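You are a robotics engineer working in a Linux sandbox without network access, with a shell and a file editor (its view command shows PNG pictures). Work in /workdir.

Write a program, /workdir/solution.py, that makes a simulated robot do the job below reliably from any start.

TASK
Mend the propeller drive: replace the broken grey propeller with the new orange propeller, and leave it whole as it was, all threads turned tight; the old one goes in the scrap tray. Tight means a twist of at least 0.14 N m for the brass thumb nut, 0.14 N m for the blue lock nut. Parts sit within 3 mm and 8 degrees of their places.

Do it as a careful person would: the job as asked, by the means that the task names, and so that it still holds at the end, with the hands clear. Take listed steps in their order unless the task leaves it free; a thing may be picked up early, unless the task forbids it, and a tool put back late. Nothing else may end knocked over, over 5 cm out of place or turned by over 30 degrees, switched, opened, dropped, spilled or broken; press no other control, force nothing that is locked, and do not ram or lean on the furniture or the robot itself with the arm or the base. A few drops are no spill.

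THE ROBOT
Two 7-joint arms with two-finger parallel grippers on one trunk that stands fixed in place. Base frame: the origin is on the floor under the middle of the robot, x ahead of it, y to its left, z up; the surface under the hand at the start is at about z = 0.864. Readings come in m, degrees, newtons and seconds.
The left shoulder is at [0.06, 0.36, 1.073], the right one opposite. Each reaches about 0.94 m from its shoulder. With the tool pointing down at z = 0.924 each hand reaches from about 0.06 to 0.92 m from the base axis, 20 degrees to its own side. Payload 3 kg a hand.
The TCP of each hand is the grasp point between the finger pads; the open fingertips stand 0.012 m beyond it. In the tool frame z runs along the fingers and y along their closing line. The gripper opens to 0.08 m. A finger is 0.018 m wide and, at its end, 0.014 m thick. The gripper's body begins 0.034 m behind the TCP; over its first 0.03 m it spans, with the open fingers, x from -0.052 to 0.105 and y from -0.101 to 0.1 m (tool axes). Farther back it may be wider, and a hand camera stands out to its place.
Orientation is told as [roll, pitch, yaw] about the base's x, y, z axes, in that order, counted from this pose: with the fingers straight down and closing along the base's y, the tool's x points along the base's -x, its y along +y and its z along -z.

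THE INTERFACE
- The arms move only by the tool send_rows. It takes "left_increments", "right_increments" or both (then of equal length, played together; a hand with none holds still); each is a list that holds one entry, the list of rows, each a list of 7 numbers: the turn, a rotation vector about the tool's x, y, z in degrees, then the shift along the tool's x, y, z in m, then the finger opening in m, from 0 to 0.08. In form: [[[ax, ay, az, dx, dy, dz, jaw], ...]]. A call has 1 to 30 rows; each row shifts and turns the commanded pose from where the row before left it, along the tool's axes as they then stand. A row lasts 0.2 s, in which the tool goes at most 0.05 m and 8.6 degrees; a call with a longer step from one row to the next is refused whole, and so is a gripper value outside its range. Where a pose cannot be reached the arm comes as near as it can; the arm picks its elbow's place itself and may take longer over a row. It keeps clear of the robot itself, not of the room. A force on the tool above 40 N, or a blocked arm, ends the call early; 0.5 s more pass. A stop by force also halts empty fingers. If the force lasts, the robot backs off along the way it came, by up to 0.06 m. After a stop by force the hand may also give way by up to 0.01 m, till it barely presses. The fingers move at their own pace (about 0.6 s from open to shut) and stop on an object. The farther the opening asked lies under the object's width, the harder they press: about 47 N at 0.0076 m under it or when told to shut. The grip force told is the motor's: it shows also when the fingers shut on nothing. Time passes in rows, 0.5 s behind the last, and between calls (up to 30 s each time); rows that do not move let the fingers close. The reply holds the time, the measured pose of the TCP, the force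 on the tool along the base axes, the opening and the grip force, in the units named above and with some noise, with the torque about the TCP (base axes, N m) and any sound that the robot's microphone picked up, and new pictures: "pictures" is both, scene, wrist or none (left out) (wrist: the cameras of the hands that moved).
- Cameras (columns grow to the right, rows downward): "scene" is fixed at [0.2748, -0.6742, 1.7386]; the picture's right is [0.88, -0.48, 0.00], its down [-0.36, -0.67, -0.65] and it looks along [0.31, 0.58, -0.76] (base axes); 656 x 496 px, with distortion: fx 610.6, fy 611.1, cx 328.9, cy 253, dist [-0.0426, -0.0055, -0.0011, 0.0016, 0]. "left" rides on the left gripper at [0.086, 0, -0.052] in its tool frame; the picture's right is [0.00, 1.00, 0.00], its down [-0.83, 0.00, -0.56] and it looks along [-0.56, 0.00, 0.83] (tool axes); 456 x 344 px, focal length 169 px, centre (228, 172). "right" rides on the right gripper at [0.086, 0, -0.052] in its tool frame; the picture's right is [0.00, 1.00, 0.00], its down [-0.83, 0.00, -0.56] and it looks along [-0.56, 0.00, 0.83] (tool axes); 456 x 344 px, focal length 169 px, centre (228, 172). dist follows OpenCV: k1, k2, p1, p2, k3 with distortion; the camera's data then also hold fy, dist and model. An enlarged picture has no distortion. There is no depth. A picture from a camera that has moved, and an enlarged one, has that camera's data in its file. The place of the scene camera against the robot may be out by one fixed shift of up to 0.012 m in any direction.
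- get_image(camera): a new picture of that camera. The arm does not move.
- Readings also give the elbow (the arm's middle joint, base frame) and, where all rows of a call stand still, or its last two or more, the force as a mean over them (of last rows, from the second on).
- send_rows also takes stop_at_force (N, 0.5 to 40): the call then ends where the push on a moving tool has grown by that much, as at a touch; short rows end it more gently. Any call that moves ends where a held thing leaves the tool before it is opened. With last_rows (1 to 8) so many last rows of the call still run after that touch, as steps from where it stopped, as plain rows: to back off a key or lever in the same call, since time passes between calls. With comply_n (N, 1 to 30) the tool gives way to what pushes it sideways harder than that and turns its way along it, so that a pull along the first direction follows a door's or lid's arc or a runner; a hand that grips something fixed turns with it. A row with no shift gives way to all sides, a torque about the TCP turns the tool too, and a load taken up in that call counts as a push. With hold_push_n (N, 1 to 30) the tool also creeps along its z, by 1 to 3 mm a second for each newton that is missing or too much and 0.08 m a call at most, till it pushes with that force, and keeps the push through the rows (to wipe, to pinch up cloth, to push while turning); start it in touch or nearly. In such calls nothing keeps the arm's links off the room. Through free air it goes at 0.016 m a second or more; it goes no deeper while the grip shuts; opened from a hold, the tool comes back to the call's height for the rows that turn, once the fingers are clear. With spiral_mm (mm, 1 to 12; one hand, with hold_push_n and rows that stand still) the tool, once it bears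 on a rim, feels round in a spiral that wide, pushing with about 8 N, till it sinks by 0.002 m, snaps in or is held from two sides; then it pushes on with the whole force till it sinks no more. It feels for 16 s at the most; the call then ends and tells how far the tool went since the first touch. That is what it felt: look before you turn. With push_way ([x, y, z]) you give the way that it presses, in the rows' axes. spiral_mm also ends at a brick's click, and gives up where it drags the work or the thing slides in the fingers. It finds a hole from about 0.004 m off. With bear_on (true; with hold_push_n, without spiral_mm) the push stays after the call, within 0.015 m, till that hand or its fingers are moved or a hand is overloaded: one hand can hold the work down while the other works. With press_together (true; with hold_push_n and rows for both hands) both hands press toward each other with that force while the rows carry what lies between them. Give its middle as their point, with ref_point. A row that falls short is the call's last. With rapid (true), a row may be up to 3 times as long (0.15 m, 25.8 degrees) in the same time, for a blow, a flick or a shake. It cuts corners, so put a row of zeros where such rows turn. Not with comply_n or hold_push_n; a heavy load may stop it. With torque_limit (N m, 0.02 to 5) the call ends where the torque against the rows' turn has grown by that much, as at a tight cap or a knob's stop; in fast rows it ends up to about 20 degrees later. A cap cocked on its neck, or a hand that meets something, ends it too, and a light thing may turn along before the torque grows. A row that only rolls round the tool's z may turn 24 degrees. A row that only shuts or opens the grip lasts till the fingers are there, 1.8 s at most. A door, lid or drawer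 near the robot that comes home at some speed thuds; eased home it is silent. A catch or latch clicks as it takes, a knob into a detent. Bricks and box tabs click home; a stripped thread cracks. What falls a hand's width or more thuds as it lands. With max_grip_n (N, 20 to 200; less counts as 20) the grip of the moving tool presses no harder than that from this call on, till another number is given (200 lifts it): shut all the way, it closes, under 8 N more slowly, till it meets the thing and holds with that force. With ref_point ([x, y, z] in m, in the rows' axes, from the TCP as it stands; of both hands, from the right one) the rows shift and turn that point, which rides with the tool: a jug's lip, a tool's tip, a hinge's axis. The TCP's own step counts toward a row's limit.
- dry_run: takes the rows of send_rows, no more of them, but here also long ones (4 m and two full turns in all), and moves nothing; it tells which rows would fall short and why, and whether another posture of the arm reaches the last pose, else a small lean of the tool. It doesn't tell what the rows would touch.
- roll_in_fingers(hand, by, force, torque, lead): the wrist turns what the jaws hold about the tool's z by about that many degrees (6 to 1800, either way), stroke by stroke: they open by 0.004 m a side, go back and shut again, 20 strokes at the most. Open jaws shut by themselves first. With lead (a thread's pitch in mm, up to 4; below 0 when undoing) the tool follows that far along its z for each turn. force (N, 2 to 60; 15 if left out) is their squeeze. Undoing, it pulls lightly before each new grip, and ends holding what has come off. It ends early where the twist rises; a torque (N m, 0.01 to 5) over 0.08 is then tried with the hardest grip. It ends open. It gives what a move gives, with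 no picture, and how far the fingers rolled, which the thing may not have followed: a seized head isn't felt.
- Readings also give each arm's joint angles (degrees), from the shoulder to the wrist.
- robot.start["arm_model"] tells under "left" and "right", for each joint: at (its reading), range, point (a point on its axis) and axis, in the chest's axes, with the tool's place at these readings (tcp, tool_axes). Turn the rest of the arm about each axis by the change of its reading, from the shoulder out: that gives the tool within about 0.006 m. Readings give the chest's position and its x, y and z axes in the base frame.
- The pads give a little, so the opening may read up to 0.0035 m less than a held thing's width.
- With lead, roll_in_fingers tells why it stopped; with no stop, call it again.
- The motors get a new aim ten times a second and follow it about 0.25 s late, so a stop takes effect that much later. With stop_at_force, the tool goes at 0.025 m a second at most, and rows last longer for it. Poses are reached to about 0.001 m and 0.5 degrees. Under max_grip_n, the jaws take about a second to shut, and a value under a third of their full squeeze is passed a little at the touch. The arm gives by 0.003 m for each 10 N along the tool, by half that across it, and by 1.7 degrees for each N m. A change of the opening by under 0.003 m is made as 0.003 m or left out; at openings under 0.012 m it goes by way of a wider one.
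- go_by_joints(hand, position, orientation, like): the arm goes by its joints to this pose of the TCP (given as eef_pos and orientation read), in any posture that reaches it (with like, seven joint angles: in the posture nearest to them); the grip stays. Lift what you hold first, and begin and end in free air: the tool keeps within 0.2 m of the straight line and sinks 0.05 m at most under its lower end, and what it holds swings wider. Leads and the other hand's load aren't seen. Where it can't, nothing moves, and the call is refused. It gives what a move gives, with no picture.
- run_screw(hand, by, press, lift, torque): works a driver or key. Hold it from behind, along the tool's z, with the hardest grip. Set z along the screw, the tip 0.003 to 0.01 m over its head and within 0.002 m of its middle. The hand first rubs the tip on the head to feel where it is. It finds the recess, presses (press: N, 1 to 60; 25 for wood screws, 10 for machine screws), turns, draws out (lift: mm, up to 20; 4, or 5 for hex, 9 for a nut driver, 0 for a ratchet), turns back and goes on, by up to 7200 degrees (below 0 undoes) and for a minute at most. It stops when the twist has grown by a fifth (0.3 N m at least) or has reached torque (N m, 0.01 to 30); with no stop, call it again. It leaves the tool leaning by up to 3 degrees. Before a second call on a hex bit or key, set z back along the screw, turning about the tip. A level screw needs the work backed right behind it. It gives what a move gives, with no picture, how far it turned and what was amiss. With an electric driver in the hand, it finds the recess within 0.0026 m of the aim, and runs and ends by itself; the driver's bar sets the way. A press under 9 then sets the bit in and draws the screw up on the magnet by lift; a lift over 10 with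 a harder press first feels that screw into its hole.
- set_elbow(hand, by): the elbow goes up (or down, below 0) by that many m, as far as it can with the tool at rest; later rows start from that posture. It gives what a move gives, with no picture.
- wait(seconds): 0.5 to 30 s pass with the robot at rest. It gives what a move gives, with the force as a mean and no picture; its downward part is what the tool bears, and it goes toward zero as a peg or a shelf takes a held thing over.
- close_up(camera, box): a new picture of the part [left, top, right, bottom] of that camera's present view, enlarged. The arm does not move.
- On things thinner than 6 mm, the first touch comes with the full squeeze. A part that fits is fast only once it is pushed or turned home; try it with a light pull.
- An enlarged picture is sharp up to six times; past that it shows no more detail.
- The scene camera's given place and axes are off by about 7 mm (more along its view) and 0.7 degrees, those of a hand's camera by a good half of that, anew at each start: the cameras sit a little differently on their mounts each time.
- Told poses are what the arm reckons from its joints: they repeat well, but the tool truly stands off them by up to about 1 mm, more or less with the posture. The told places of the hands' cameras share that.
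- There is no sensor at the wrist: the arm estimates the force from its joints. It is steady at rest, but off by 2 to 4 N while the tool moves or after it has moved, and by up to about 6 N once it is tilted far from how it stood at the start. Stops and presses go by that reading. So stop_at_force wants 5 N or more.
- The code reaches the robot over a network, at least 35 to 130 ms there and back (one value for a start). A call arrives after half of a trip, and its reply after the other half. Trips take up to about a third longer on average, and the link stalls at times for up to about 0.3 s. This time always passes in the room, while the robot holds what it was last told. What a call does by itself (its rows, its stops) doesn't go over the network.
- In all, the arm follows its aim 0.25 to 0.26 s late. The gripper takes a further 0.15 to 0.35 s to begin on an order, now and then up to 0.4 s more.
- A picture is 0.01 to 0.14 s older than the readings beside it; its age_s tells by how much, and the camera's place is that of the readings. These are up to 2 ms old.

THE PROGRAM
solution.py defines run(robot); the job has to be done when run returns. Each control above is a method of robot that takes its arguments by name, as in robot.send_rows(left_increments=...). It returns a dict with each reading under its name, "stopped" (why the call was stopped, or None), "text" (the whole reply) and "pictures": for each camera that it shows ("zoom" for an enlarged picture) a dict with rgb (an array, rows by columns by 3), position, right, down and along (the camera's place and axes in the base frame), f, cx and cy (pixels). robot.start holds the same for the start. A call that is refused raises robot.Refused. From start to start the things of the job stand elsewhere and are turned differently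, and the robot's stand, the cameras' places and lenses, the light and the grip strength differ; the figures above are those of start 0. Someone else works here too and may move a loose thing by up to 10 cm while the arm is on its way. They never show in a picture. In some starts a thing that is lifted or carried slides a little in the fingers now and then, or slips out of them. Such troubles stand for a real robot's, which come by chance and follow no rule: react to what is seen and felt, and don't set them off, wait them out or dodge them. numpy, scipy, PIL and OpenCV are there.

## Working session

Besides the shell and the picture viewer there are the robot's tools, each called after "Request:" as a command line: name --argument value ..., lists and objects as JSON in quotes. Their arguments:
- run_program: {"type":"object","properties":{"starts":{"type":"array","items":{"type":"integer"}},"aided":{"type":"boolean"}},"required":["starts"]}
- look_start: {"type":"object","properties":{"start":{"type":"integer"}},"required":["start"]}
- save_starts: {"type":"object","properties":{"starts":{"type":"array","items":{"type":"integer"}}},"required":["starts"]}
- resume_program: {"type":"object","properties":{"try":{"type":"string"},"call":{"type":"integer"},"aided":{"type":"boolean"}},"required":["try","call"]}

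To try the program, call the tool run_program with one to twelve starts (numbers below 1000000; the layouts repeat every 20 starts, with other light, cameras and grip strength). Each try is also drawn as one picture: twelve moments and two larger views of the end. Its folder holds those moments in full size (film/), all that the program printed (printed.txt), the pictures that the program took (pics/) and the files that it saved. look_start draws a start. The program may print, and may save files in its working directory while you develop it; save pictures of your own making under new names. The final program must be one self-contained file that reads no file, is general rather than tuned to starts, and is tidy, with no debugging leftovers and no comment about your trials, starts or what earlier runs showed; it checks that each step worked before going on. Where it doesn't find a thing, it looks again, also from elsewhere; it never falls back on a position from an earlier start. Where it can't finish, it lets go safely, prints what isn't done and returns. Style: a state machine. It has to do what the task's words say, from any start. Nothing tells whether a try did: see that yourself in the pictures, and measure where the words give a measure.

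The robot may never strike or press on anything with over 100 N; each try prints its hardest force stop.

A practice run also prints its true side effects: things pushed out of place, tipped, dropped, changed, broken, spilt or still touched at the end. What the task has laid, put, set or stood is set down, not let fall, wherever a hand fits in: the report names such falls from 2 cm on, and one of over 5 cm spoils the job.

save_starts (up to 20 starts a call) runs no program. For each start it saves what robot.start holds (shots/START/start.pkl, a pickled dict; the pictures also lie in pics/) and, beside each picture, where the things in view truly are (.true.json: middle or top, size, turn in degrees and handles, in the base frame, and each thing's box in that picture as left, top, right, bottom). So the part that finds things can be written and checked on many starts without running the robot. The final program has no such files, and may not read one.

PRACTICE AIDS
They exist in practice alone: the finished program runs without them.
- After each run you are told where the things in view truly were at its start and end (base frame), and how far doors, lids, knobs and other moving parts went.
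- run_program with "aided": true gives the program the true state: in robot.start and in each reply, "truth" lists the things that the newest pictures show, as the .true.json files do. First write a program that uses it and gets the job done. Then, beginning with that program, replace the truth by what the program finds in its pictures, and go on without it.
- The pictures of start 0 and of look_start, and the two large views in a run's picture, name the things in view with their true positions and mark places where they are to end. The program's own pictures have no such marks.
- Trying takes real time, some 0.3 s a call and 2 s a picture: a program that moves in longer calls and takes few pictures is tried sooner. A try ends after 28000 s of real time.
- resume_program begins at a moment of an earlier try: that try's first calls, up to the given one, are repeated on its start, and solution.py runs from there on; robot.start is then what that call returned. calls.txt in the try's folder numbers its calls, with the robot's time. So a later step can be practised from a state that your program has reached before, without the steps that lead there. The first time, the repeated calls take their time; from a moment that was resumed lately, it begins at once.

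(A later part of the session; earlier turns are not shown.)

```bash
cd /workdir && sed -n 280,590p src/c_job.py
```

```text
            arm.feel_down(seated - 0.005, step=0.003, force=6)
            if not self.is_on_shaft():
                raise Setback(f'the {part.name} does not go onto the shaft')
        self.let_go(None)
        return State.SEAT

    def seat(self):
        """Feel whether the part on the shaft is home, and bring it there if it is not."""
        arm, part = self.use(self.worker), self.part
        home = self.old.seated_top if part is self.new else part.seated_top
        for _ in range(4):
            top = self.feel_top()
            if top < home - 0.003:
                raise Setback(f'the {part.name} is not on the shaft')
            if top < home + (0.0025 if part is self.new else 0.0012) and not part.loose:
                return State.NEXT_STEP
            self.reach_around(top + 0.001)
            misfit = False
            if part in self.nuts:
                self.screw_down(top - home)
                part.loose = not any(self.is_tight() for _ in range(3))
                misfit = part.loose and top < home + THREAD / 3 and arm.grip(part) and self.comes_off(0.003)
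            elif part is self.cone:
                arm.grip(part)
                misfit = part.loose = not self.snap_cone()
            else:
                arm.grip(part)
                self.twist_down()
            self.let_go(None)
            if misfit:
                print(f'The {part.name} does not take hold: it is taken off to be fitted anew.')
                return State.TAKE_OFF
        raise Setback(f'the {part.name} does not go home')

    def turn_over(self):
        """Pass the held nut to the other hand, which meets it head-on and so has it the other way up."""
        giver, taker, part = self.worker, self.helper, self.part
        meeting = at(giver.shaft + (-0.03, 0.2 * giver.sign, 0), OVERVIEW)
        toward_taker = heading(90 * taker.sign)
        facing = meeting + (2 * part.hang - part.thickness) * toward_taker
        giver.travel(meeting, OVERVIEW, -90 * giver.sign)
        try:
            giver.tilt, taker.tilt = (0, -90), (90 * taker.sign, 0)
            giver.arrive(meeting)
            taker.arrive(facing + 0.14 * toward_taker, 0, part.opening)
            taker.arrive(facing + 0.025 * toward_taker, step=0.02)
            if taker.feel(facing) and np.linalg.norm(taker.position - facing) > 0.004:
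                raise Setback('the hands do not fit together')
            taker.grip(part)
            giver.release(part.opening)
            self.arm = taker
        finally:
            taker.back_off(0.14, step=0.02)
            giver.back_off(0.1, step=0.02)
            for arm in (giver, taker):
                arm.tilt = (0, 0)
                arm.go(arm.aim)
        self.rest(giver)
        return State.MOUNT

    def make_room(self):
        """Plan anew: the shaft is bared first, since the blades keep the hand from the lost part."""
        print(f'The {self.part.name} lies too near to the propeller: that is taken off first.')
        self.steps, self.part = self.plan([*self.on_shaft(), self.part]), None
        return State.NEXT_STEP

    def recover(self):
        """Find out where the part is now, and take the step up from there."""
        arm, part = self.arm, self.part
        arm.tilt = tuple(turn_between(tool_axes(arm.yaw), arm.aim_axes)[:2])
        if not arm.load:
            arm.release(max(part.opening, arm.jaw))
        if arm.aim[2] < self.plate and abs(arm.tilt[1]) > 8:
            arm.back_off(ENTRY)
        arm.rise_to(self.plate + TRAVEL)
        for other in self.arms:
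            if other is not arm or (arm.twist > 12 and not arm.load):
                self.rest(other)
        if arm.load:
            return State.PARK
        arm.tilt = (0, 0)
        arm.go(arm.within_reach(arm.aim, arm.aim[2]))
        if part.place is None:
            part.place = at(arm.shaft, BENCH)
        if distance(part.place, arm.shaft) < 0.12:
            last, part.place = part.place, None
            self.use(self.worker)
            if self.feel_top() > self.plate + part.foot + part.thickness - 0.003:
                return State.SEAT if self.goal is State.MOUNT else State.TAKE_OFF
            part.place = last
        return State.SEARCH

    def search(self):
        """Look over the bench for the part, from above its last place and from ever farther off."""
        part, last = self.part, self.part.place
        for shift, angle in LOOKOUTS:
            middle = at((0.74, np.clip(last[1] + shift, *self.bench.ends + (0.15, -0.2))), BENCH)
            arm = self.use(self.arm_for(middle))
            above = arm.within_reach(middle - (0.05, 0, 0), OVERVIEW)
            arm.travel(above, OVERVIEW, arm.yaw_near(angle, above), WIDE_OPEN)
            if self.seen_on_bench(middle) or (distance(middle, self.tray.place) < 0.25 and self.seen_in_tray()):
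                out_of_the_way = (part in self.rings and distance(part.place, arm.shaft) > 0.22
                                  and not self.in_tray(part.place, -0.03))
                return State.NEXT_STEP if self.goal is State.PARK and out_of_the_way else State.PICK_UP
        print(f'The {part.name} is nowhere in sight.')
        return State.GIVE_UP

    def give_up(self):
        """Tell what is left to do, and set down what is held."""
        verbs = {State.PARK: 'take off', State.SCRAP: 'scrap', State.MOUNT: 'fit'}
        print('Not done: ' + '; '.join(f'{verbs[goal]} the {part.name}' for part, goal in self.steps))
        if self.arm and self.arm.load:
            self.set_down()
        return State.CLEAR

    def clear(self):
        for arm in self.arms:
            if arm.load:
                arm.feel_down(BENCH + FINGERTIPS, step=0.005)
                arm.release(arm.load.opening)
            self.rest(arm)
        return State.DONE

    # Arms

    def rest(self, arm):
        place, arm.tilt = at((0.5, 0.34 * arm.sign), BENCH + 0.36), (0, 0)
        with suppress(OutOfReach):
            arm.rise_to(self.plate + TRAVEL + 0.02)
            arm.go(place, 0)
        if arm.twist > 12:
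            arm.untwist(place)

    def use(self, arm):
        if self.arm and self.arm is not arm:
            self.rest(self.arm)
        self.arm = arm
        return arm

    def arm_for(self, place):
        """The worker, unless the place is a long way for it and nearer to the helper."""
        ways = [distance(place, arm.shoulder) for arm in (self.worker, self.helper)]
        return self.helper if ways[0] > max(ways[1], 0.77) else self.worker

    # Finding things

    def look_from_both_sides(self, part, place):
        """Two opposite close views of a part, in which the camera's errors cancel."""
        arm, sights = self.arm, []
        above = arm.within_reach(place, place[2] + 0.13)
        arm.travel(above, above[2], 0)
        for yaw in (0, -180 * arm.sign):
            if yaw:
                arm.arrive(above, yaw)
            view = arm.look(place + part.shape.face.mean(0), 0.062)
            options = dict(reach=(0.024, 0.024), free_depth=True, by_colour=not self.in_tray(place, -0.05))
            found = locate([view], part.shape, place, **options)
            if found.edges < 0.5 and part.blades:
                found = best([found, locate([view], part.side_shape, place, angles=np.arange(0, 360, 4), **options)])
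            elif found.edges < 0.5:
                found = locate([view], part.shape, place, **dict(options, by_colour=False))
            sights.append((found, view, arm.axes))
        return sights

    def find_tray(self):
        arm = self.use(self.worker)
        for shift in (0, 0.06, -0.06):
            above = arm.within_reach(self.tray.place + shift * heading(self.tray.angle), self.plate + TRAVEL)
            arm.travel(above, above[2], arm.yaw_along(self.tray.angle, above) + 90 * arm.sign, WIDE_OPEN)
            found = locate([arm.look()], TRAY_SHAPE, self.tray.place, (0.15, 0.15))
            if found.colour > 0.4 and found.edges > 0.25:
                self.tray = found
                return
        raise Setback('the scrap tray is not in sight')

    def in_tray(self, place, margins=0):
        offset = heading(self.tray.angle + np.array([0, 90])) @ (place - self.tray.place)
        return np.all(np.abs(offset) + margins < (0.142, 0.047))

    def hover_over_part(self):
        """Bring a hand right over the loose part and see exactly where that lies now."""
        part = self.part
        for leeway in (0.012, 0.012, 0.012, 0.02, 0.02, 0.02):
            expected = part.place
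            self.use(self.worker if part is self.old else self.arm_for(expected))
            steady = self.see_propeller() if part in self.propellers else self.see_round_part()
            if steady and distance(part.place, expected) < leeway:
                return
        raise Setback(f'the {part.name} is not found from close by')

    def see_propeller(self):
        """Update the loose propeller's place from two views; tells whether these agree."""
        arm, part = self.arm, self.part
        if distance(arm.aim, part.place) > 0.05:
            arm.travel(arm.within_reach(part.place, self.plate + TRAVEL), self.plate + TRAVEL, 0, part.opening)
        sights = self.look_from_both_sides(part, part.place)
        (first, _, _), (second, _, _) = sights
        if not (first.convincing or second.convincing):
            raise Setback(f'the {part.name} is not where it was')
        middle = part.shape.face.mean(0)
        place, gap = crossing([view.origin for _, view, _ in sights], [first.place + middle, second.place + middle])
        turn = wrap(second.angle - first.angle, 180)
        if gap > 0.015 or abs(turn) > 20:
            part.place, part.angle = at(best([first, second]).place, part.place[2]), best([first, second]).angle
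            return False
        part.place = at(place, np.clip(place[2] - middle[2], BENCH, STAND + 0.003))
        part.angle = first.angle + turn / 2
        doubted = part.lying
        part.lying = not (first.convincing and second.convincing and gap < 0.003 and abs(turn) < 3
                          and abs(place[2] - middle[2] - part.place[2]) < 0.004)
        return doubted or not part.lying

    def see_round_part(self):
        """Update the place of the cone or of a ring; tells whether it was seen well."""
        arm, part = self.arm, self.part
        slots_matter = part is self.cone and not part.lying
        by_drive = distance(part.place, arm.shaft) < 0.22
        if slots_matter:
            yaw = arm.yaw_along(part.angle, part.place)
        else:
            yaw = arm.yaw_near(bearing(arm.shaft - part.place) if by_drive else 0, part.place)
        if by_drive or distance(arm.aim, part.place) > 0.08:
            arm.travel(arm.within_reach(part.place, self.plate + TRAVEL), self.plate + TRAVEL, yaw, part.opening)
        if not by_drive:
            arm.travel(arm.within_reach(part.place, BENCH + 0.105), BENCH + 0.105, yaw)
        view, found = self.examine(part.place, expected=True)
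        if not found:
            raise Setback(f'the {part.name} is not where it was')
        if part is not self.cone or part.lying:
            return True
        angle, clearness = slot_angle(view, found.place)
        turn = wrap(angle - part.angle, 180) if clearness > 0.4 else 60
        part.angle += turn
        return slots_matter and abs(turn) < 4

    def examine(self, place, expected=False):
        """Look closely for the cone or ring near this place, and note how it stands or lies there."""
        part, on_wood, others = self.part, not self.in_tray(place), self.obstacles()
        place = at(place, BENCH if on_wood else TRAY_FLOOR)
        middle = part.shape.face.mean(0)
        view = self.arm.look(place + middle, 0.034 + 1.25 * part.radius)

        def match(shape, near, reach, **options):
            return locate([view], shape, near, (reach, reach), **options,
                          where=lambda poses: view.clear_of(others, poses[:, :3] + middle))

        found = upright = best(match(part.shape, place, 0.03, free_depth=part is self.cone, by_colour=by_colour)
                               for by_colour in {on_wood, False})
        if upright.edges < 0.75:
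            near = at(place if part is self.cone else upright.place, place[2])
            lying = best(match(part.side_shape, near, part.radius, angles=[angle], by_colour=on_wood)
                         for angle in range(0, 360, 15))
            if stands_out(view, part.side_shape, lying, 2 * part.radius):
                found = best([upright, lying])
        if found.score < 1.6 - 0.18 * expected:
            return view, None
        part.place, part.lying = at(found.place, place[2]), found is not upright
        if part.lying:
            part.angle = found.angle
        return view, found

    def seen_on_bench(self, middle):
        """Whether one of the best matches on the bare wood around this place is the part."""
        part, tried, others = self.part, [np.zeros(2)], self.obstacles()
        view, margin = self.arm.look(middle, 0.22), -0.03 if part is self.new else 0.006

        def untried(poses):
            fresh = np.all([distance(poses[:, :2], place) > 0.04 for place in tried], 0)
            return fresh & (self.bench.bare_at(poses) > margin) & view.clear_of(others, poses[:, :3] + 0.008 * UP)

        for _ in range(3):
            found = locate([view], part.shape, middle, (0.2, 0.2), where=untried)
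            if found.colour > 0.25 and self.confirm(found):
                return True
            tried.append(found.place[:2])
        return False

    def seen_in_tray(self):
        """Whether the part is in the tray or on its rim, where only its edges tell."""
        part, middle = self.part, at(self.tray.place, TRAY_FLOOR)
        if not part.blades:
            return any(self.examine(middle + along * heading(self.tray.angle))[1]
                       for along in (-0.11, -0.055, 0, 0.055, 0.11))
        view, angles = self.arm.look(middle, 0.19), self.tray.angle + np.arange(-24, 25, 4)
        reach = np.abs(placed(TRAY_RIM * (1.4, 0.8, 1), [0, 0, 0, self.tray.angle])).max(0)[:2]
        poses = [(part.shape, 0, 0), (part.side_shape, 0.012, 0), (part.side_shape, 0.012, 180)]
        return self.confirm(best(locate([view], shape, middle + rise * UP, reach, angles + turn, by_colour=False)
                                 for shape, rise, turn in poses))

    def confirm(self, found):
        """Whether a match from afar is the part; if so, its place is noted."""
        if self.part not in self.propellers:
            return self.examine(found.place)[1] is not None
        if found.convincing:
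            self.part.place, self.part.angle = found[:2]
        return found.convincing

    # Room for the hand

    def choose_spot(self):
        """The grip in which to set the held part down: on bare wood, in easy reach, with room around it."""
        arm, part, places = self.arm, self.part, self.bench.places[::2, ::2].reshape(-1, 3)
        from_drive, stretch = distance(places, arm.shaft), distance(places, arm.shoulder)
        lack = (np.maximum(part.parking - from_drive, 0) + 8 * np.maximum(0.18 - from_drive, 0)
                + 0.3 * np.maximum(stretch - 0.66, 0) + 8 * np.maximum(stretch - 0.74, 0)
                + 2 * np.maximum(0.66 - places[:, 0], 0)
                + 8 * np.maximum(part.radius + 0.04 - self.bench.bare_at(places), 0)
                + 8 * np.maximum(self.bench.ends[0] + 0.14 - places[:, 1], 0))
        for other in self.kept:
            if other is not part and other.place is not None:
                apart = 0.22 if self.cone in (other, part) else 0.075
```

```bash
cd /workdir && cat src/b_arm.py; cat src/z_cone.py src/z_drop.py
```

```text
# ---------------------------------------------------------------------------------------- moving

FINGERS_DOWN = np.diag([-1.0, 1.0, -1.0])
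FINGERTIPS = 0.012   # how far they stand beyond the TCP
PALM = 0.034         # how far it lies behind the TCP
WRIST = 0.21         # how far it lies behind the TCP
REACH = 0.795        # from the shoulder to the wrist
WIDE_OPEN = 0.08
WRIST_TURN = 150     # each way from the middle of its range
STROKE = 288         # the turn that the wrist gives a nut in one grip


class Setback(Exception):
    """A step did not work out."""


class OutOfReach(Setback):
    """The arm did not get to where it was sent."""


def tool_axes(yaw, tilt=(0, 0)):
    """Fingers down and turned by yaw, then tilted about the tool's x and y."""
    return (Rotation.from_euler('z', yaw, degrees=True).as_matrix() @ FINGERS_DOWN
            @ Rotation.from_rotvec([*tilt, 0], degrees=True).as_matrix())


def hand_boxes(opening):
    """Fingers, body and camera as pairs of opposite corners in the tool's axes."""
    finger = opening / 2 + 0.02
    return np.array([[(-0.009, -finger, -PALM), (0.009, finger, FINGERTIPS)],
                     [(-0.052, -0.101, -0.25), (0.052, 0.101, -PALM)],
                     [(0, -0.05, -0.1), (0.108, 0.05, -PALM)]])


def turn_between(axes, other):
    return Rotation.from_matrix(axes.T @ other).as_rotvec(degrees=True)


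def shift_row(jaw, advance=0.0):
    return [[0, 0, 0, 0, 0, advance, jaw]]


def roll_rows(jaw, turn, advance=0.0, step=24):
    """Rows that roll the tool clockwise, as seen from above, while it goes down by advance."""
    count = max(1, int(np.ceil(abs(turn) / step - 1e-9)))
    return [[0, 0, turn / count, 0, 0, advance / count, jaw]] * count


class Arm:
    """One arm with its hand and camera. Rows build on the commanded pose, which is kept as the aim."""

    def __init__(self, robot, side):
        self.robot, self.side, self.reply = robot, side, robot.start
        self.sign = 1 if side == 'left' else -1
        self.shoulder = np.add(robot.start['chest position'], robot.start['arm_model'][side]['point'][0])
        self.load = None      # the part in the fingers
        self.load_width = 0   # at which they took it
        self.shaft = None     # where this arm reckons the drive's shaft to stand
        self.tilt = (0, 0)    # that the next moves give the hand
        self.aim_as_measured()
        lens = robot.start['pictures'][side]
        self.lens_place = self.axes.T @ (lens['position'] - self.position)
        self.lens_axes = np.array([lens['right'], lens['down'], lens['along']]) @ self.axes
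        self.lens_size, self.focal = np.array(lens['rgb'].shape[1::-1]), lens['f']
        self.lens_shift = np.zeros(3)   # how far the camera truly is from its told place, in tool axes

    def read(self, name):
        return self.reply[f'{self.side}_{name}']

    @property
    def position(self):
        return np.array(self.read('eef_pos'))

    @property
    def axes(self):
        return Rotation.from_euler('xyz', self.read('orientation'), degrees=True).as_matrix() @ FINGERS_DOWN

    @property
    def twist(self):
        """How far the elbow has strayed to a side, as the forearm's roll tells with the fingers down."""
        return abs(self.read('joint angles')[4])

    def middle_yaw(self, place):
        """The yaw at which the wrist is in the middle of its range when the hand is at this place."""
        return bearing(place - self.shoulder) - 45 * self.sign

    def yaws_along(self, angle, place, period=180):
        """The yaws in the wrist's range that repeat this angle with this period, the handiest first."""
        middle = self.middle_yaw(place)
        yaws = middle + wrap(angle + np.arange(0, 360, period) - middle)
        return sorted(yaws[abs(yaws - middle) < WRIST_TURN], key=lambda yaw: abs(yaw - middle + 20 * self.sign))

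    def yaw_along(self, angle, place):
        return self.yaws_along(angle, place)[0]

    def yaw_near(self, angle, place):
        middle = self.middle_yaw(place)
        return middle + np.clip(wrap(angle - middle), -WRIST_TURN, WRIST_TURN)

    def within_reach(self, place, height):
        """The point at this height, as near to the place as the arm gets."""
        to_wrist = -WRIST * tool_axes(self.yaw, self.tilt)[:, 2]
        stretch = at(place, height) + to_wrist - self.shoulder
        share = min(1, np.sqrt(REACH ** 2 - stretch[2] ** 2) / distance(stretch, 0))
        return at(self.shoulder + share * stretch - to_wrist, height)

    def aim_as_measured(self):
        self.aim, self.aim_axes, self.arrivals = self.position, self.axes, 1
        wrist = bearing(self.aim - self.shoulder) + self.sign * self.read('joint angles')[6]
        _, _, z, w = Rotation.from_matrix(self.aim_axes @ FINGERS_DOWN).as_quat()
        self.yaw = wrist + wrap(2 * np.degrees(np.arctan2(z, w)) - wrist)
        self.jaw = 0.0 if self.read('grasp_force') > 5 else min(self.read('width'), WIDE_OPEN)

    def send(self, rows, **options):
        """Play rows; tells whether a touch that was asked for ended them."""
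        rows, start = np.array(rows, float), self.aim
        rows[:, :6] = np.diff(rows[:, :6].cumsum(0).round(4), axis=0, prepend=0)   # as fine as the robot takes them
        self.reply = self.robot.send_rows(**{self.side + '_increments': [rows.tolist()]}, **options)
        for row in rows:
            self.aim = self.aim + self.aim_axes @ row[3:6]
            self.yaw += self.aim_axes[2] @ row[:3]
            self.aim_axes = self.aim_axes @ Rotation.from_rotvec(row[:3], degrees=True).as_matrix()
        self.jaw = rows[-1, 6]
        stopped = self.reply['stopped'] or ''
        touched, fell_short = 'as much as was asked' in stopped, 'out of reach' in self.reply['text']
        miss = np.linalg.norm(self.position - self.aim) + 0.001 * np.linalg.norm(turn_between(self.axes, self.aim_axes))
        if touched:
            way = self.aim - start
            self.aim = start + way * ((self.position - start) @ way) / max(way @ way, 1e-12)
        elif stopped or fell_short or 'hold_push_n' in options:
            self.aim_as_measured()
        if self.load and ('left the tool' in stopped or self.read('width') < self.load_width / 2):
            lost, self.load = self.load, None
            lost.place = at(self.position, BENCH)
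            raise Setback(f'the {lost.name} slipped out of the fingers')
        if stopped and not touched and 'spiral_mm' not in options:
            raise Setback(f'the {self.side} arm was stopped: {stopped}')
        if fell_short and not touched and miss > 0.005:
            raise OutOfReach(f'the {self.side} arm does not reach its aim')
        return touched

    def go(self, position, yaw=None, jaw=None, step=0.048, via=(), **options):
        """Move in straight lines; tells whether a touch that was asked for ended the move."""
        yaw = self.yaw if yaw is None else yaw
        jaw = self.jaw if jaw is None else jaw
        tilt = turn_between(tool_axes(self.yaw), self.aim_axes)[:2]
        if abs(yaw - self.yaw) > 20 and np.linalg.norm(tilt) < 8:
            self.turn_to(yaw, jaw)
            tilt = turn_between(tool_axes(self.yaw), self.aim_axes)[:2]
        turning_rows = (abs(yaw - self.yaw) + np.linalg.norm(self.tilt - tilt)) / 7.5
        path = [self.aim]
        for stop in (*via, position):
            count = max(np.linalg.norm(stop - path[-1]) / step, turning_rows if stop is position else 0)
            path.extend(np.linspace(path[-1], stop, int(count) + 2)[1:])
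        angles = np.linspace([self.yaw, *tilt], [yaw, *self.tilt], len(path))
        axes = [self.aim_axes] + [tool_axes(row[0], row[1:]) for row in angles[1:]]
        rows = [[*turn_between(axes[i], axes[i + 1]), *axes[i].T @ (path[i + 1] - path[i]), jaw]
                for i in range(len(path) - 1)]
        for first in range(0, len(rows), 30):
            if self.send(rows[first:first + 30], **options):
                return True
        self.yaw = yaw
        return False

    def turn_to(self, yaw, jaw=None):
        self.send(roll_rows(self.jaw if jaw is None else jaw, self.yaw - yaw))

    def arrive(self, position, yaw=None, jaw=None, **options):
        """Move through free air; the pose that is reached refines the reckoning of the aim."""
        self.go(position, yaw, jaw, **options)
        miss = self.position - self.aim
        if np.linalg.norm(miss) > 0.006:
            self.aim_as_measured()
            raise OutOfReach(f'the {self.side} arm stays short of its aim')
        self.arrivals += 1
        share = max(1 / self.arrivals, 0.15)
        self.aim = self.aim + share * miss
        twist = share * turn_between(self.aim_axes, self.axes)
        self.aim_axes = self.aim_axes @ Rotation.from_rotvec(twist, degrees=True).as_matrix()

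    def untwist(self, position):
        """Go by the joints to this position, with the fingers down and the elbow upright."""
        self.reply = self.robot.go_by_joints(hand=self.side, position=position.tolist(), orientation=[0, 0, 0],
                                             like=self.robot.start['arm_model'][self.side]['at'])
        self.aim_as_measured()

    def rise_to(self, height):
        if self.aim[2] < height - 0.005:
            self.go(self.within_reach(self.aim, height), step=0.01 if self.load else 0.03)

    def travel(self, place, height, yaw=None, jaw=None):
        """Go up to this height if need be, then over to the place."""
        self.rise_to(height)
        self.arrive(at(place, height), yaw, jaw)

    def back_off(self, length, step=0.01):
        self.go(self.aim - length * self.aim_axes[:, 2], step=step)

    def feel(self, target, step=0.002, force=5):
        """Move gently; tells whether the hand met something. A touch counts once it repeats."""
        left_at_touch = np.inf
        while True:
            stopped = self.go(target, step=step, stop_at_force=force)
            left = np.linalg.norm(target - self.position)
            if left > left_at_touch - 0.001:
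                return True
            if not stopped:
                return False
            left_at_touch = left

    def feel_down(self, lowest, **options):
        return self.feel(at(self.aim, lowest), **options)

    def squeeze(self, force=200):
        self.send(shift_row(0), max_grip_n=force)
        return self.read('width')

    def grip(self, part, anyhow=False):
        """Take the part; tells whether the fingers have it squarely, which they must unless anyhow."""
        width = self.squeeze()
        squarely = part.widths[0] < width < part.widths[1]
        if not squarely and not (anyhow and width > 0.7 * part.thickness):
            self.release(part.opening)
            raise Setback(f'the fingers missed the {part.name}')
        self.load, self.load_width = part, width
        return squarely

    def release(self, opening):
        self.load = None
        self.send(shift_row(opening))

    def look(self, point=None, radius=None):
        """A view from the hand's camera, enlarged to this radius about a point if that is given."""
        if point is None:
            picture = self.robot.get_image(camera=self.side)['pictures'][self.side]
        else:
            local = self.lens_axes @ (self.axes.T @ (point - self.position) - self.lens_place)
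            half = self.lens_size * np.clip(radius * self.focal / local[2] / self.lens_size[1], 1 / 12, 1 / 2)
            middle = np.clip(self.lens_size / 2 + self.focal * local[:2] / local[2], half, self.lens_size - half)
            box = [int(round(edge)) for edge in (*(middle - half), *(middle + half))]
            picture = self.robot.close_up(camera=self.side, box=box)['pictures']['zoom']
        return View(picture, self.axes @ self.lens_shift)


# ---- practice drops
DROP = dict(left=None, p=0.45, rng=None, count=0, most=5)
_send, _grip = Arm.send, Arm.grip
def _g(self, part, **k):
    r = _grip(self, part, **k)
    if DROP['rng'] is None: DROP['rng'] = np.random.default_rng(int(self.robot.start['pictures']['scene']['rgb'].sum()))
    rng = DROP['rng']; DROP['left'] = None
    if self.robot.state.startswith(('take_off', 'pick_up')) and DROP['count'] < DROP['most'] and rng.random() < DROP.get(part.name.split()[0], DROP['p']):
        DROP['left'] = int(rng.integers(*DROP.get('rows', (4, 22))))
    return r
def _s(self, rows, **o):
    rows = np.array(rows, float)
    if self.load and DROP['left'] is not None and not o and np.linalg.norm(rows[:, 3:6], axis=1).sum() > 0.01:
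        k = DROP['left']
        if k < len(rows):
            DROP['left'] = None; DROP['count'] += 1
            rows = rows[:k + 2]; rows[k:, 6] = min(self.read('width') + 0.008, 0.08)
            load, self.load = self.load, None
            log('INJECTED DROP', load.name)
            _send(self, rows); self.load = load
            return _send(self, shift_row(0))
        DROP['left'] -= len(rows)
    return _send(self, rows, **o)
Arm.send, Arm.grip = _s, _g
DROP.update(p=0.7, most=3)
def run(robot):
    spy = Spy(robot); job = Job(spy)
    job.steps = [(job.cone, State.PARK), (job.cone, State.MOUNT)] * 2
    try: job.run()
    except Exception: log(traceback.format_exc()); raise
    finally: pickle.dump(SNAPS, open('states.pkl', 'wb'))


# ---- practice drops
DROP = dict(left=None, p=0.45, rng=None, count=0, most=5)
_send, _grip = Arm.send, Arm.grip
def _g(self, part, **k):
    r = _grip(self, part, **k)
    if DROP['rng'] is None: DROP['rng'] = np.random.default_rng(int(self.robot.start['pictures']['scene']['rgb'].sum()))
    rng = DROP['rng']; DROP['left'] = None
    if self.robot.state.startswith(('take_off', 'pick_up')) and DROP['count'] < DROP['most'] and rng.random() < DROP.get(part.name.split()[0], DROP['p']):
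        DROP['left'] = int(rng.integers(*DROP.get('rows', (4, 22))))
    return r
def _s(self, rows, **o):
    rows = np.array(rows, float)
    if self.load and DROP['left'] is not None and not o and np.linalg.norm(rows[:, 3:6], axis=1).sum() > 0.01:
        k = DROP['left']
        if k < len(rows):
            DROP['left'] = None; DROP['count'] += 1
            rows = rows[:k + 2]; rows[k:, 6] = min(self.read('width') + 0.008, 0.08)
            load, self.load = self.load, None
            log('INJECTED DROP', load.name)
            _send(self, rows); self.load = load
            return _send(self, shift_row(0))
        DROP['left'] -= len(rows)
    return _send(self, rows, **o)
Arm.send, Arm.grip = _s, _g
```

```bash
cd /workdir && cat src/a_vision.py
```

```text
"""Replace the broken propeller of the propeller drive.

The hand on the tray's side takes off the spinner cone, the blue lock nut, the brass thumb nut and
the washer, stands them on the bench and lays the old propeller in the tray. The hand nearer to the
new propeller sets that on the shaft. Then the parts go back on in the reverse order. A part that
gets lost is looked for, stood up or turned over if need be, and its step is taken up again.

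Things are found by matching their shapes in the pictures of the hand cameras. Heights and the
exact line of the shaft are felt with the fingers. Lengths are in metres, angles in degrees.
"""
from contextlib import suppress
from dataclasses import dataclass
from enum import Enum, auto
from typing import NamedTuple

import cv2
import numpy as np
from scipy import ndimage
from scipy.spatial import KDTree
from scipy.spatial.transform import Rotation

BENCH = 0.864           # height of the bench top
PLATE = BENCH + 0.112   # height of the drive's backplate, until it has been felt
STAND = BENCH + 0.020   # height at which the new propeller rests on its stand
UP = np.array([0.0, 0.0, 1.0])

WOOD = (-0.45, -1.25), (-0.25, -0.75)   # the bench's range of log(green / red), log(blue / red)
GREY, RED, ORANGE = (0.25, 0.7), (-0.9, -0.5), (-0.35, -0.6)   # colours as against the bench
BRASS, BLUE = (-0.05, -0.75), (0.8, 1.9)

BORE, HUB = 0.0043, 0.0147   # radii
CONE = np.array([(0.029, 0), (0.029, 0.016), (0.0275, 0.032), (0.024, 0.044), (0.020, 0.054),
                 (0.014, 0.064), (0.007, 0.071), (0, 0.074)])   # radius, height
BLADE_TIP = 0.127
COWL = np.array([(0.055, -0.1), (0.05, -0.072), (0.046, -0.04), (0.032, 0), (0, 0)])
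BLADE = np.array([(0.016, 0.0062, 0.004), (0.035, 0.0088, 0.0045), (0.057, 0.0122, 0.004),
                  (0.076, 0.012, 0.0032), (0.095, 0.0105, 0.0022), (0.115, 0.007, 0.001)])


# ---------------------------------------------------------------------------------------- seeing

def heading(angle):
    """Horizontal unit vector(s) at this angle from the base's x axis."""
    a = np.radians(angle)
    return np.stack([np.cos(a), np.sin(a), np.zeros_like(a)], -1)


def bearing(vector):
    return np.degrees(np.arctan2(vector[1], vector[0]))


def at(place, height):
    return np.array([place[0], place[1], height], float)


def wrap(angle, period=360):
    return (angle + period / 2) % period - period / 2


def distance(places, place):
    """As seen from above."""
    return np.linalg.norm(np.subtract(places, place)[..., :2], axis=-1)


def circle(radius, height, count, x=0.0):
    return radius * heading(np.linspace(0, 360, count + 1)) + [x, 0, height]


def segments(*lines):
    return np.concatenate([np.stack([line[:-1], line[1:]], 1) for line in lines])


def polyline(corners, pieces):
    corners = np.array(corners, float)
    steps = np.linspace(0, len(corners) - 1, pieces + 1)
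    return np.stack([np.interp(steps, np.arange(len(corners)), c) for c in corners.T], -1)


def evenly(points, step=None, count=None):
    """Points at equal distances along a line: this many, or no farther apart than the step."""
    way = np.cumsum([0, *np.linalg.norm(np.diff(points, axis=0), axis=1)])
    marks = np.linspace(0, way[-1], count or int(way[-1] / step) + 2)
    return np.stack([np.interp(marks, way, c) for c in np.transpose(points)], -1)


def rectangle(x, y, height, pieces):
    corners = [(x, y, height), (-x, y, height), (-x, -y, height), (x, -y, height), (x, y, height)]
    return polyline(corners, pieces)


def revolved(profile, pieces, count):
    """Points on a round surface whose profile is given as (radius, height) corners."""
    return np.concatenate([circle(radius, height, count)[1:] for radius, height in polyline(profile, pieces)])


def placed(points, poses):
    """A thing's own points in the base frame, for a pose (x, y, z, angle) or for each of several."""
    poses = np.asarray(poses)[..., None, :]
    along, across = heading(poses[..., 3]), heading(poses[..., 3] + 90)
    return poses[..., :3] + points[:, :1] * along + points[:, 1:2] * across + points[:, 2:] * UP


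def grid(*axes):
    return np.stack(np.meshgrid(*axes, indexing='ij'), -1).reshape(-1, len(axes))


def mean_of_seen(samples):
    """Mean of each row, without the samples outside the picture; not a number if most are."""
    seen = np.isfinite(samples).sum(1)
    return np.where(seen > 0.35 * samples.shape[1], np.nansum(samples, 1) / np.maximum(seen, 1), np.nan)


class View:
    """One picture, held as colour ratios (which ignore shadows) and as thin directed edges."""

    def __init__(self, picture, shift=0.0):
        self.origin = np.array(picture['position']) + shift
        self.axes = np.array([picture['right'], picture['down'], picture['along']])
        self.focal = picture['f']
        self.middle = np.array([picture['cx'], picture['cy']]) - 0.5
        smooth = cv2.GaussianBlur(picture['rgb'].astype(np.float32), (0, 0), 1.0)
        red, green, blue = cv2.split(np.log(smooth + 3))
        self.tint = np.dstack([green - red, blue - red])
        self.edges = self.thin_edges(np.log(smooth + 8))
        self.blurred = {}

    @staticmethod
    def thin_edges(image):
        """Edge pixels as vectors of twice the gradient's angle, so that polarity drops out."""
        dx, dy = (cv2.Sobel(image, cv2.CV_32F, *order, ksize=5) for order in ((1, 0), (0, 1)))
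        double = np.dstack([(dx * dx - dy * dy).sum(2), 2 * (dx * dy).sum(2)])
        power = np.linalg.norm(double, axis=2)
        angle = 0.5 * np.arctan2(double[..., 1], double[..., 0])
        v, u = np.indices(power.shape, dtype=np.float32)
        ridge = np.ones(power.shape, bool)
        for side in (-1, 1):
            ridge &= power >= cv2.remap(power, u + side * np.cos(angle), v + side * np.sin(angle),
                                        cv2.INTER_LINEAR)
        return double * (ridge / (power + 8 * np.median(power) + 2))[..., None]

    def pixels(self, points):
        local = (points - self.origin) @ self.axes.T
        return self.middle + self.focal * local[..., :2] / np.maximum(local[..., 2:], 0.01)

    def sample(self, layer, pixels, blur):
        """Values of a layer at pixels (rows x columns x 2); not a number outside the picture."""
        blur = round(float(np.clip(blur, 1, 12)) * 2) / 2
        if (layer, blur) not in self.blurred:
            gain = blur * np.sqrt(2 * np.pi) if layer == 'edges' else 1
            self.blurred[layer, blur] = cv2.GaussianBlur(getattr(self, layer), (0, 0), blur) * float(gain)
        return cv2.remap(self.blurred[layer, blur], pixels.astype(np.float32), None,
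                         cv2.INTER_LINEAR, borderValue=(np.nan, np.nan))

    def clear_of(self, points, places):
        """Which of these places, all at one height, are seen clear of the things at these points."""
        rays = points - self.origin
        shadows = self.origin + rays * (places[0, 2] - self.origin[2]) / np.minimum(rays[:, 2:], -0.01)
        return KDTree(shadows).query(places)[0] > 0.009

    def scale(self, point):
        """Pixels per metre at this point."""
        return self.focal / max((point - self.origin) @ self.axes[2], 0.05)


class Shape:
    """A thing's look in its own frame: points on it and around it, their colour contrast, its edges.

    `outline` gives the edges for a camera at a given place in that frame. With `faint`, weak edges
    count as much as strong ones, so that a few strong ones cannot make up for the rest.
    """

    def __init__(self, face, around, contrast, outline, step, turn_step=0, faint=False):
        self.face, self.around = np.array(face, float), np.array(around, float)
        self.contrast = np.array(contrast)
        self.outline, self.step, self.turn_step, self.faint = outline, step, turn_step, faint

    def colour_match(self, view, poses, blur):
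        """About 1 where the points on the thing have its colour and those around it have not."""
        face, around = (view.sample('tint', view.pixels(placed(points, poses)), blur)
                        for points in (self.face, self.around))
        wood = np.clip(mean_of_seen(around), *WOOD)[:, None]
        size = np.linalg.norm(self.contrast)

        def share(tints):
            found = (tints - wood) / size
            along = found @ self.contrast / size
            aside = np.linalg.norm(found - along[..., None] * self.contrast / size, axis=2)
            match = np.minimum(along, 0.9 + 0.1 * along) - aside - np.maximum(along - 1.8, 0)
            return mean_of_seen(np.maximum(match, 0))

        return np.nan_to_num(share(face) - share(around))

    def edge_match(self, view, poses, blur):
        middle = poses.mean(0)
        camera = Rotation.from_euler('z', -middle[3], degrees=True).apply(view.origin - middle[:3])
        edges = self.outline(camera)
        start, end = (view.pixels(placed(edges[:, i], poses)) for i in (0, 1))
        angle = 2 * np.arctan2(end[..., 1] - start[..., 1], end[..., 0] - start[..., 0])
        found = np.nan_to_num(view.sample('edges', (start + end) / 2, blur))
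        match = -(found[..., 0] * np.cos(angle) + found[..., 1] * np.sin(angle))
        return (0.84 * np.tanh(2.5 * match) if self.faint else match).mean(1)


def silhouette(surface, camera):
    """The hull of a surface as a camera above it sees it."""
    shadow = (surface[:, :2] - camera[:2]) * camera[2] / (camera[2] - surface[:, 2:])
    hull = cv2.convexHull((1000 * shadow).astype(np.float32), returnPoints=False)[:, 0]
    return segments(surface[np.append(hull, hull[0])])


def ring_shape(radius, height, contrast):
    edges = segments(circle(radius, height, 36), circle(BORE, height, 16))
    return Shape(circle(0.68 * radius, height, 10)[1:], circle(radius + 0.012, height / 2, 14)[1:],
                 contrast, lambda camera: edges, step=0.003)


def lying_shape(profile, middle, contrast, droop=0):
    """A round part on its side: its top droops toward x, and this height of it is over the origin."""
    radius, length = profile[0][0], profile[-1][1]
    turn = Rotation.from_euler('y', 90 + droop, degrees=True)
    surface = turn.apply(revolved(profile, 21, 48) - middle * UP)
    axis = -surface[:, 2].min() * UP

    def lay(points):
        return turn.apply(points - middle * UP) + axis

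    def outline(camera):
        hull = silhouette(surface + axis, camera)[:, 0]
        level = middle + turn.apply(UP) @ (camera - axis)
        rims = [] if 0 < level < length else [lay(circle(*profile[0 if level < 0 else -1], 24))]
        return segments(evenly([*hull, hull[0]], count=49), *rims)

    face = lay(grid([0], radius * np.array([-0.4, 0, 0.4]), middle + length * np.array([-0.2, 0, 0.2])))
    around = lay(rectangle(length / 2 + 0.018, radius + 0.014, 0, 16)[1:, ::-1] + length / 2 * UP)
    return Shape(face, around, contrast, outline, step=radius / 4.5, turn_step=4, faint=True)


def slot_outline(camera):
    """The rim of that slot in the cone's skirt which faces the camera."""
    side = 0 if camera[0] > 0 else 180
    rim = polyline([(-28.5, 0), (-27, 0.017), (27, 0.017), (28.5, 0)], 36)
    return segments(CONE[0, 0] * heading(side + rim[:, 0]) + rim[:, 1:] * UP)


def propeller_shape(contrast, first, last, hub=True, tilt=0):
    """A propeller whose blades show between these two of their stations; one of them may rest high."""
    spots = [end * r for end in (-1, 1) for r in np.linspace(BLADE[first, 0] + 0.004, BLADE[last, 0] - 0.006, 5)]
    face = [(x, 0, 0) for x in spots]
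    around = [(x, y, 0) for x in spots for y in (-0.026, 0.026)]
    edge = polyline(BLADE[first:last + 1], 4 * (last - first))
    lines = [edge * [end, end * side, side] for end in (-1, 1) for side in (-1, 1)]
    if hub:
        face += [(x, y, 0.006) for x in (-0.004, 0.004) for y in (-0.011, 0.011)]
        lines += [circle(HUB, 0.006, 32), circle(BORE, 0.006, 16),
                  circle(0.0022, 0.006, 8, -0.0095), circle(0.0022, 0.006, 8, 0.0095)]
    turn = Rotation.from_euler('y', tilt, degrees=True)
    face, around, *lines = (turn.apply(points) + 0.006 * UP for points in (face, around, *lines))
    edges = segments(*lines)
    return Shape(face, around, contrast, lambda camera: edges, step=0.006, turn_step=np.degrees(0.006 / spots[-1]))


CONE_SURFACE = revolved(CONE, 28, 72)
TRAY_RIM = rectangle(0.145, 0.05, 0.02, 64)
CONE_SHAPE = Shape(np.concatenate([circle(0.016, h, 6)[1:] for h in (0.02, 0.04)]), circle(0.052, 0.03, 16)[1:],
                   GREY, lambda camera: silhouette(CONE_SURFACE, camera), step=0.006)
DRIVE_SHAPE = Shape(np.concatenate([circle(0.04, h, 12)[4:9] for h in (-0.04, -0.025)]),
                    circle(0.085, -0.04, 16)[1:], RED, CONE_SHAPE.outline, step=0.008)
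SLOT_SHAPE = Shape([], [], GREY, slot_outline, step=0)
BLADES_SHAPE = propeller_shape(GREY, 1, 3, hub=False)
TRAY_SHAPE = Shape(rectangle(0.13, 0.036, 0.012, 16)[1:], rectangle(0.18, 0.08, 0.012, 24)[1:], GREY,
                   lambda camera: segments(TRAY_RIM), step=0.012, turn_step=6)


class Found(NamedTuple):
    place: np.ndarray
    angle: float
    colour: float
    edges: float

    @property
    def score(self):
        return self.colour + 2 * self.edges

    @property
    def convincing(self):
        return self.edges > 0.33 and self.score > 1.15


def best(matches):
    return max(matches, key=lambda match: match.score)


def locate(views, shape, centre, reach, angles=None, free_depth=False, by_colour=True, where=None):
    """Best match of a shape whose foot is within reach (x, y) of centre: by colour, then by edges.

    With free_depth its size in the first view tells how far away it is, rather than its height.
    `where` tells which places come into question. Unless by_colour, all colours count as middling.
    """
    def colour_match(poses, step):
        if not by_colour:
            return np.full(len(poses), 0.48)
        return np.mean([shape.colour_match(view, poses, min(0.4 * step * view.scale(centre), 3))
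                        for view in views], 0)

    def edge_match(poses, step):
        return np.mean([shape.edge_match(view, poses, 0.8 * step * view.scale(poses[0, :3]))
                        for view in views], 0)

    spacing = shape.step if by_colour else shape.step / 2
    spans = [c + np.arange(-r, r + 1e-6, spacing) for c, r in zip(centre, reach)]
    poses = grid(*spans, [centre[2]], np.arange(0, 180, shape.turn_step or 180) if angles is None else angles)
    scores = np.concatenate([colour_match(chunk, spacing) if by_colour else edge_match(chunk, spacing / 2)
                             for chunk in np.array_split(poses, len(poses) // 8000 + 1)])
    if where:
        scores[~where(poses)] = -9
    near = np.arange(-3, 4.0)
    matches = []
    for _ in range(4):
        pose = poses[np.argmax(scores)]
        scores[distance(poses, pose) < 4 * shape.step] = -9
        moves = grid(near * shape.step, near * shape.step, [0], np.unique(near * shape.turn_step))
        if free_depth:
            ray = np.append(pose[:3] + shape.face.mean(0) - views[0].origin, 0)
            moves = np.concatenate([moves + 0.08 * k * ray for k in near])
        for share in (0.5, 0.25, 0.12, 0.06, 0.03)[0 if by_colour else 1:]:
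            trials, step = pose + share * moves, share * shape.step
            pose = trials[np.argmax(edge_match(trials, step) + 0.3 * colour_match(trials, step))]
        step = 0.2 * shape.step
        matches.append(Found(pose[:3], pose[3], colour_match(pose[None], step)[0],
                             edge_match(pose[None], step)[0]))
    return best(matches)


def stands_out(view, shape, found, width):
    """Whether a match ends at its sides, unlike one with a long line in the picture."""
    beside = np.array([[*found.place + side * width * heading(found.angle + 90), found.angle] for side in (-1, 1)])
    return shape.edge_match(view, beside, 0.32 * shape.step * view.scale(found.place)).max() < 0.5 * found.edges


def crossing(origins, targets):
    """Where two lines of sight come nearest to each other, and by how much they miss."""
    rays = np.subtract(targets, origins)
    lengths = np.linalg.lstsq((rays * [[1], [-1]]).T, origins[1] - origins[0], rcond=None)[0]
    ends = origins + lengths[:, None] * rays
    return ends.mean(0), np.linalg.norm(ends[0] - ends[1])


def slot_angle(view, place):
    """Direction of the cone's slots, and how clearly one was seen."""
    poses = grid(*place[:, None], bearing(view.origin - place) + np.arange(-50, 50.1, 0.5))
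    scores = SLOT_SHAPE.edge_match(view, poses, 0.0006 * view.scale(place))
    return poses[np.argmax(scores), 3], scores.max()


class BenchMap:
    """Places on the bench, and how far each lies inside (or, below 0, outside) its bare wood."""
    CELL = 0.004

    def __init__(self, views):
        xs, ys = np.arange(0.4, 1.0, self.CELL), np.arange(-0.9, 0.9, self.CELL)
        self.places = grid(xs, ys, [BENCH]).reshape(len(xs), len(ys), 3)
        tints = np.array([view.sample('tint', view.pixels(self.places), 1.5) for view in views])
        wood = (np.abs(tints - np.clip(tints, *WOOD)) < (0.14, 0.22)).all(3).any(0)
        patches, _ = ndimage.label(cv2.medianBlur(wood.astype(np.uint8), 3))
        wood = patches == 1 + np.argmax(np.bincount(patches.ravel(), minlength=2)[1:])
        self.ends = ys[wood.any(0)][[0, -1]]
        self.bare = self.CELL * (ndimage.distance_transform_edt(wood) - ndimage.distance_transform_edt(~wood))

    def bare_at(self, places):
        cells = (places[:, :2] - self.places[0, 0, :2]) / self.CELL
        return ndimage.map_coordinates(self.bare, cells.T, order=0, cval=-1)
```

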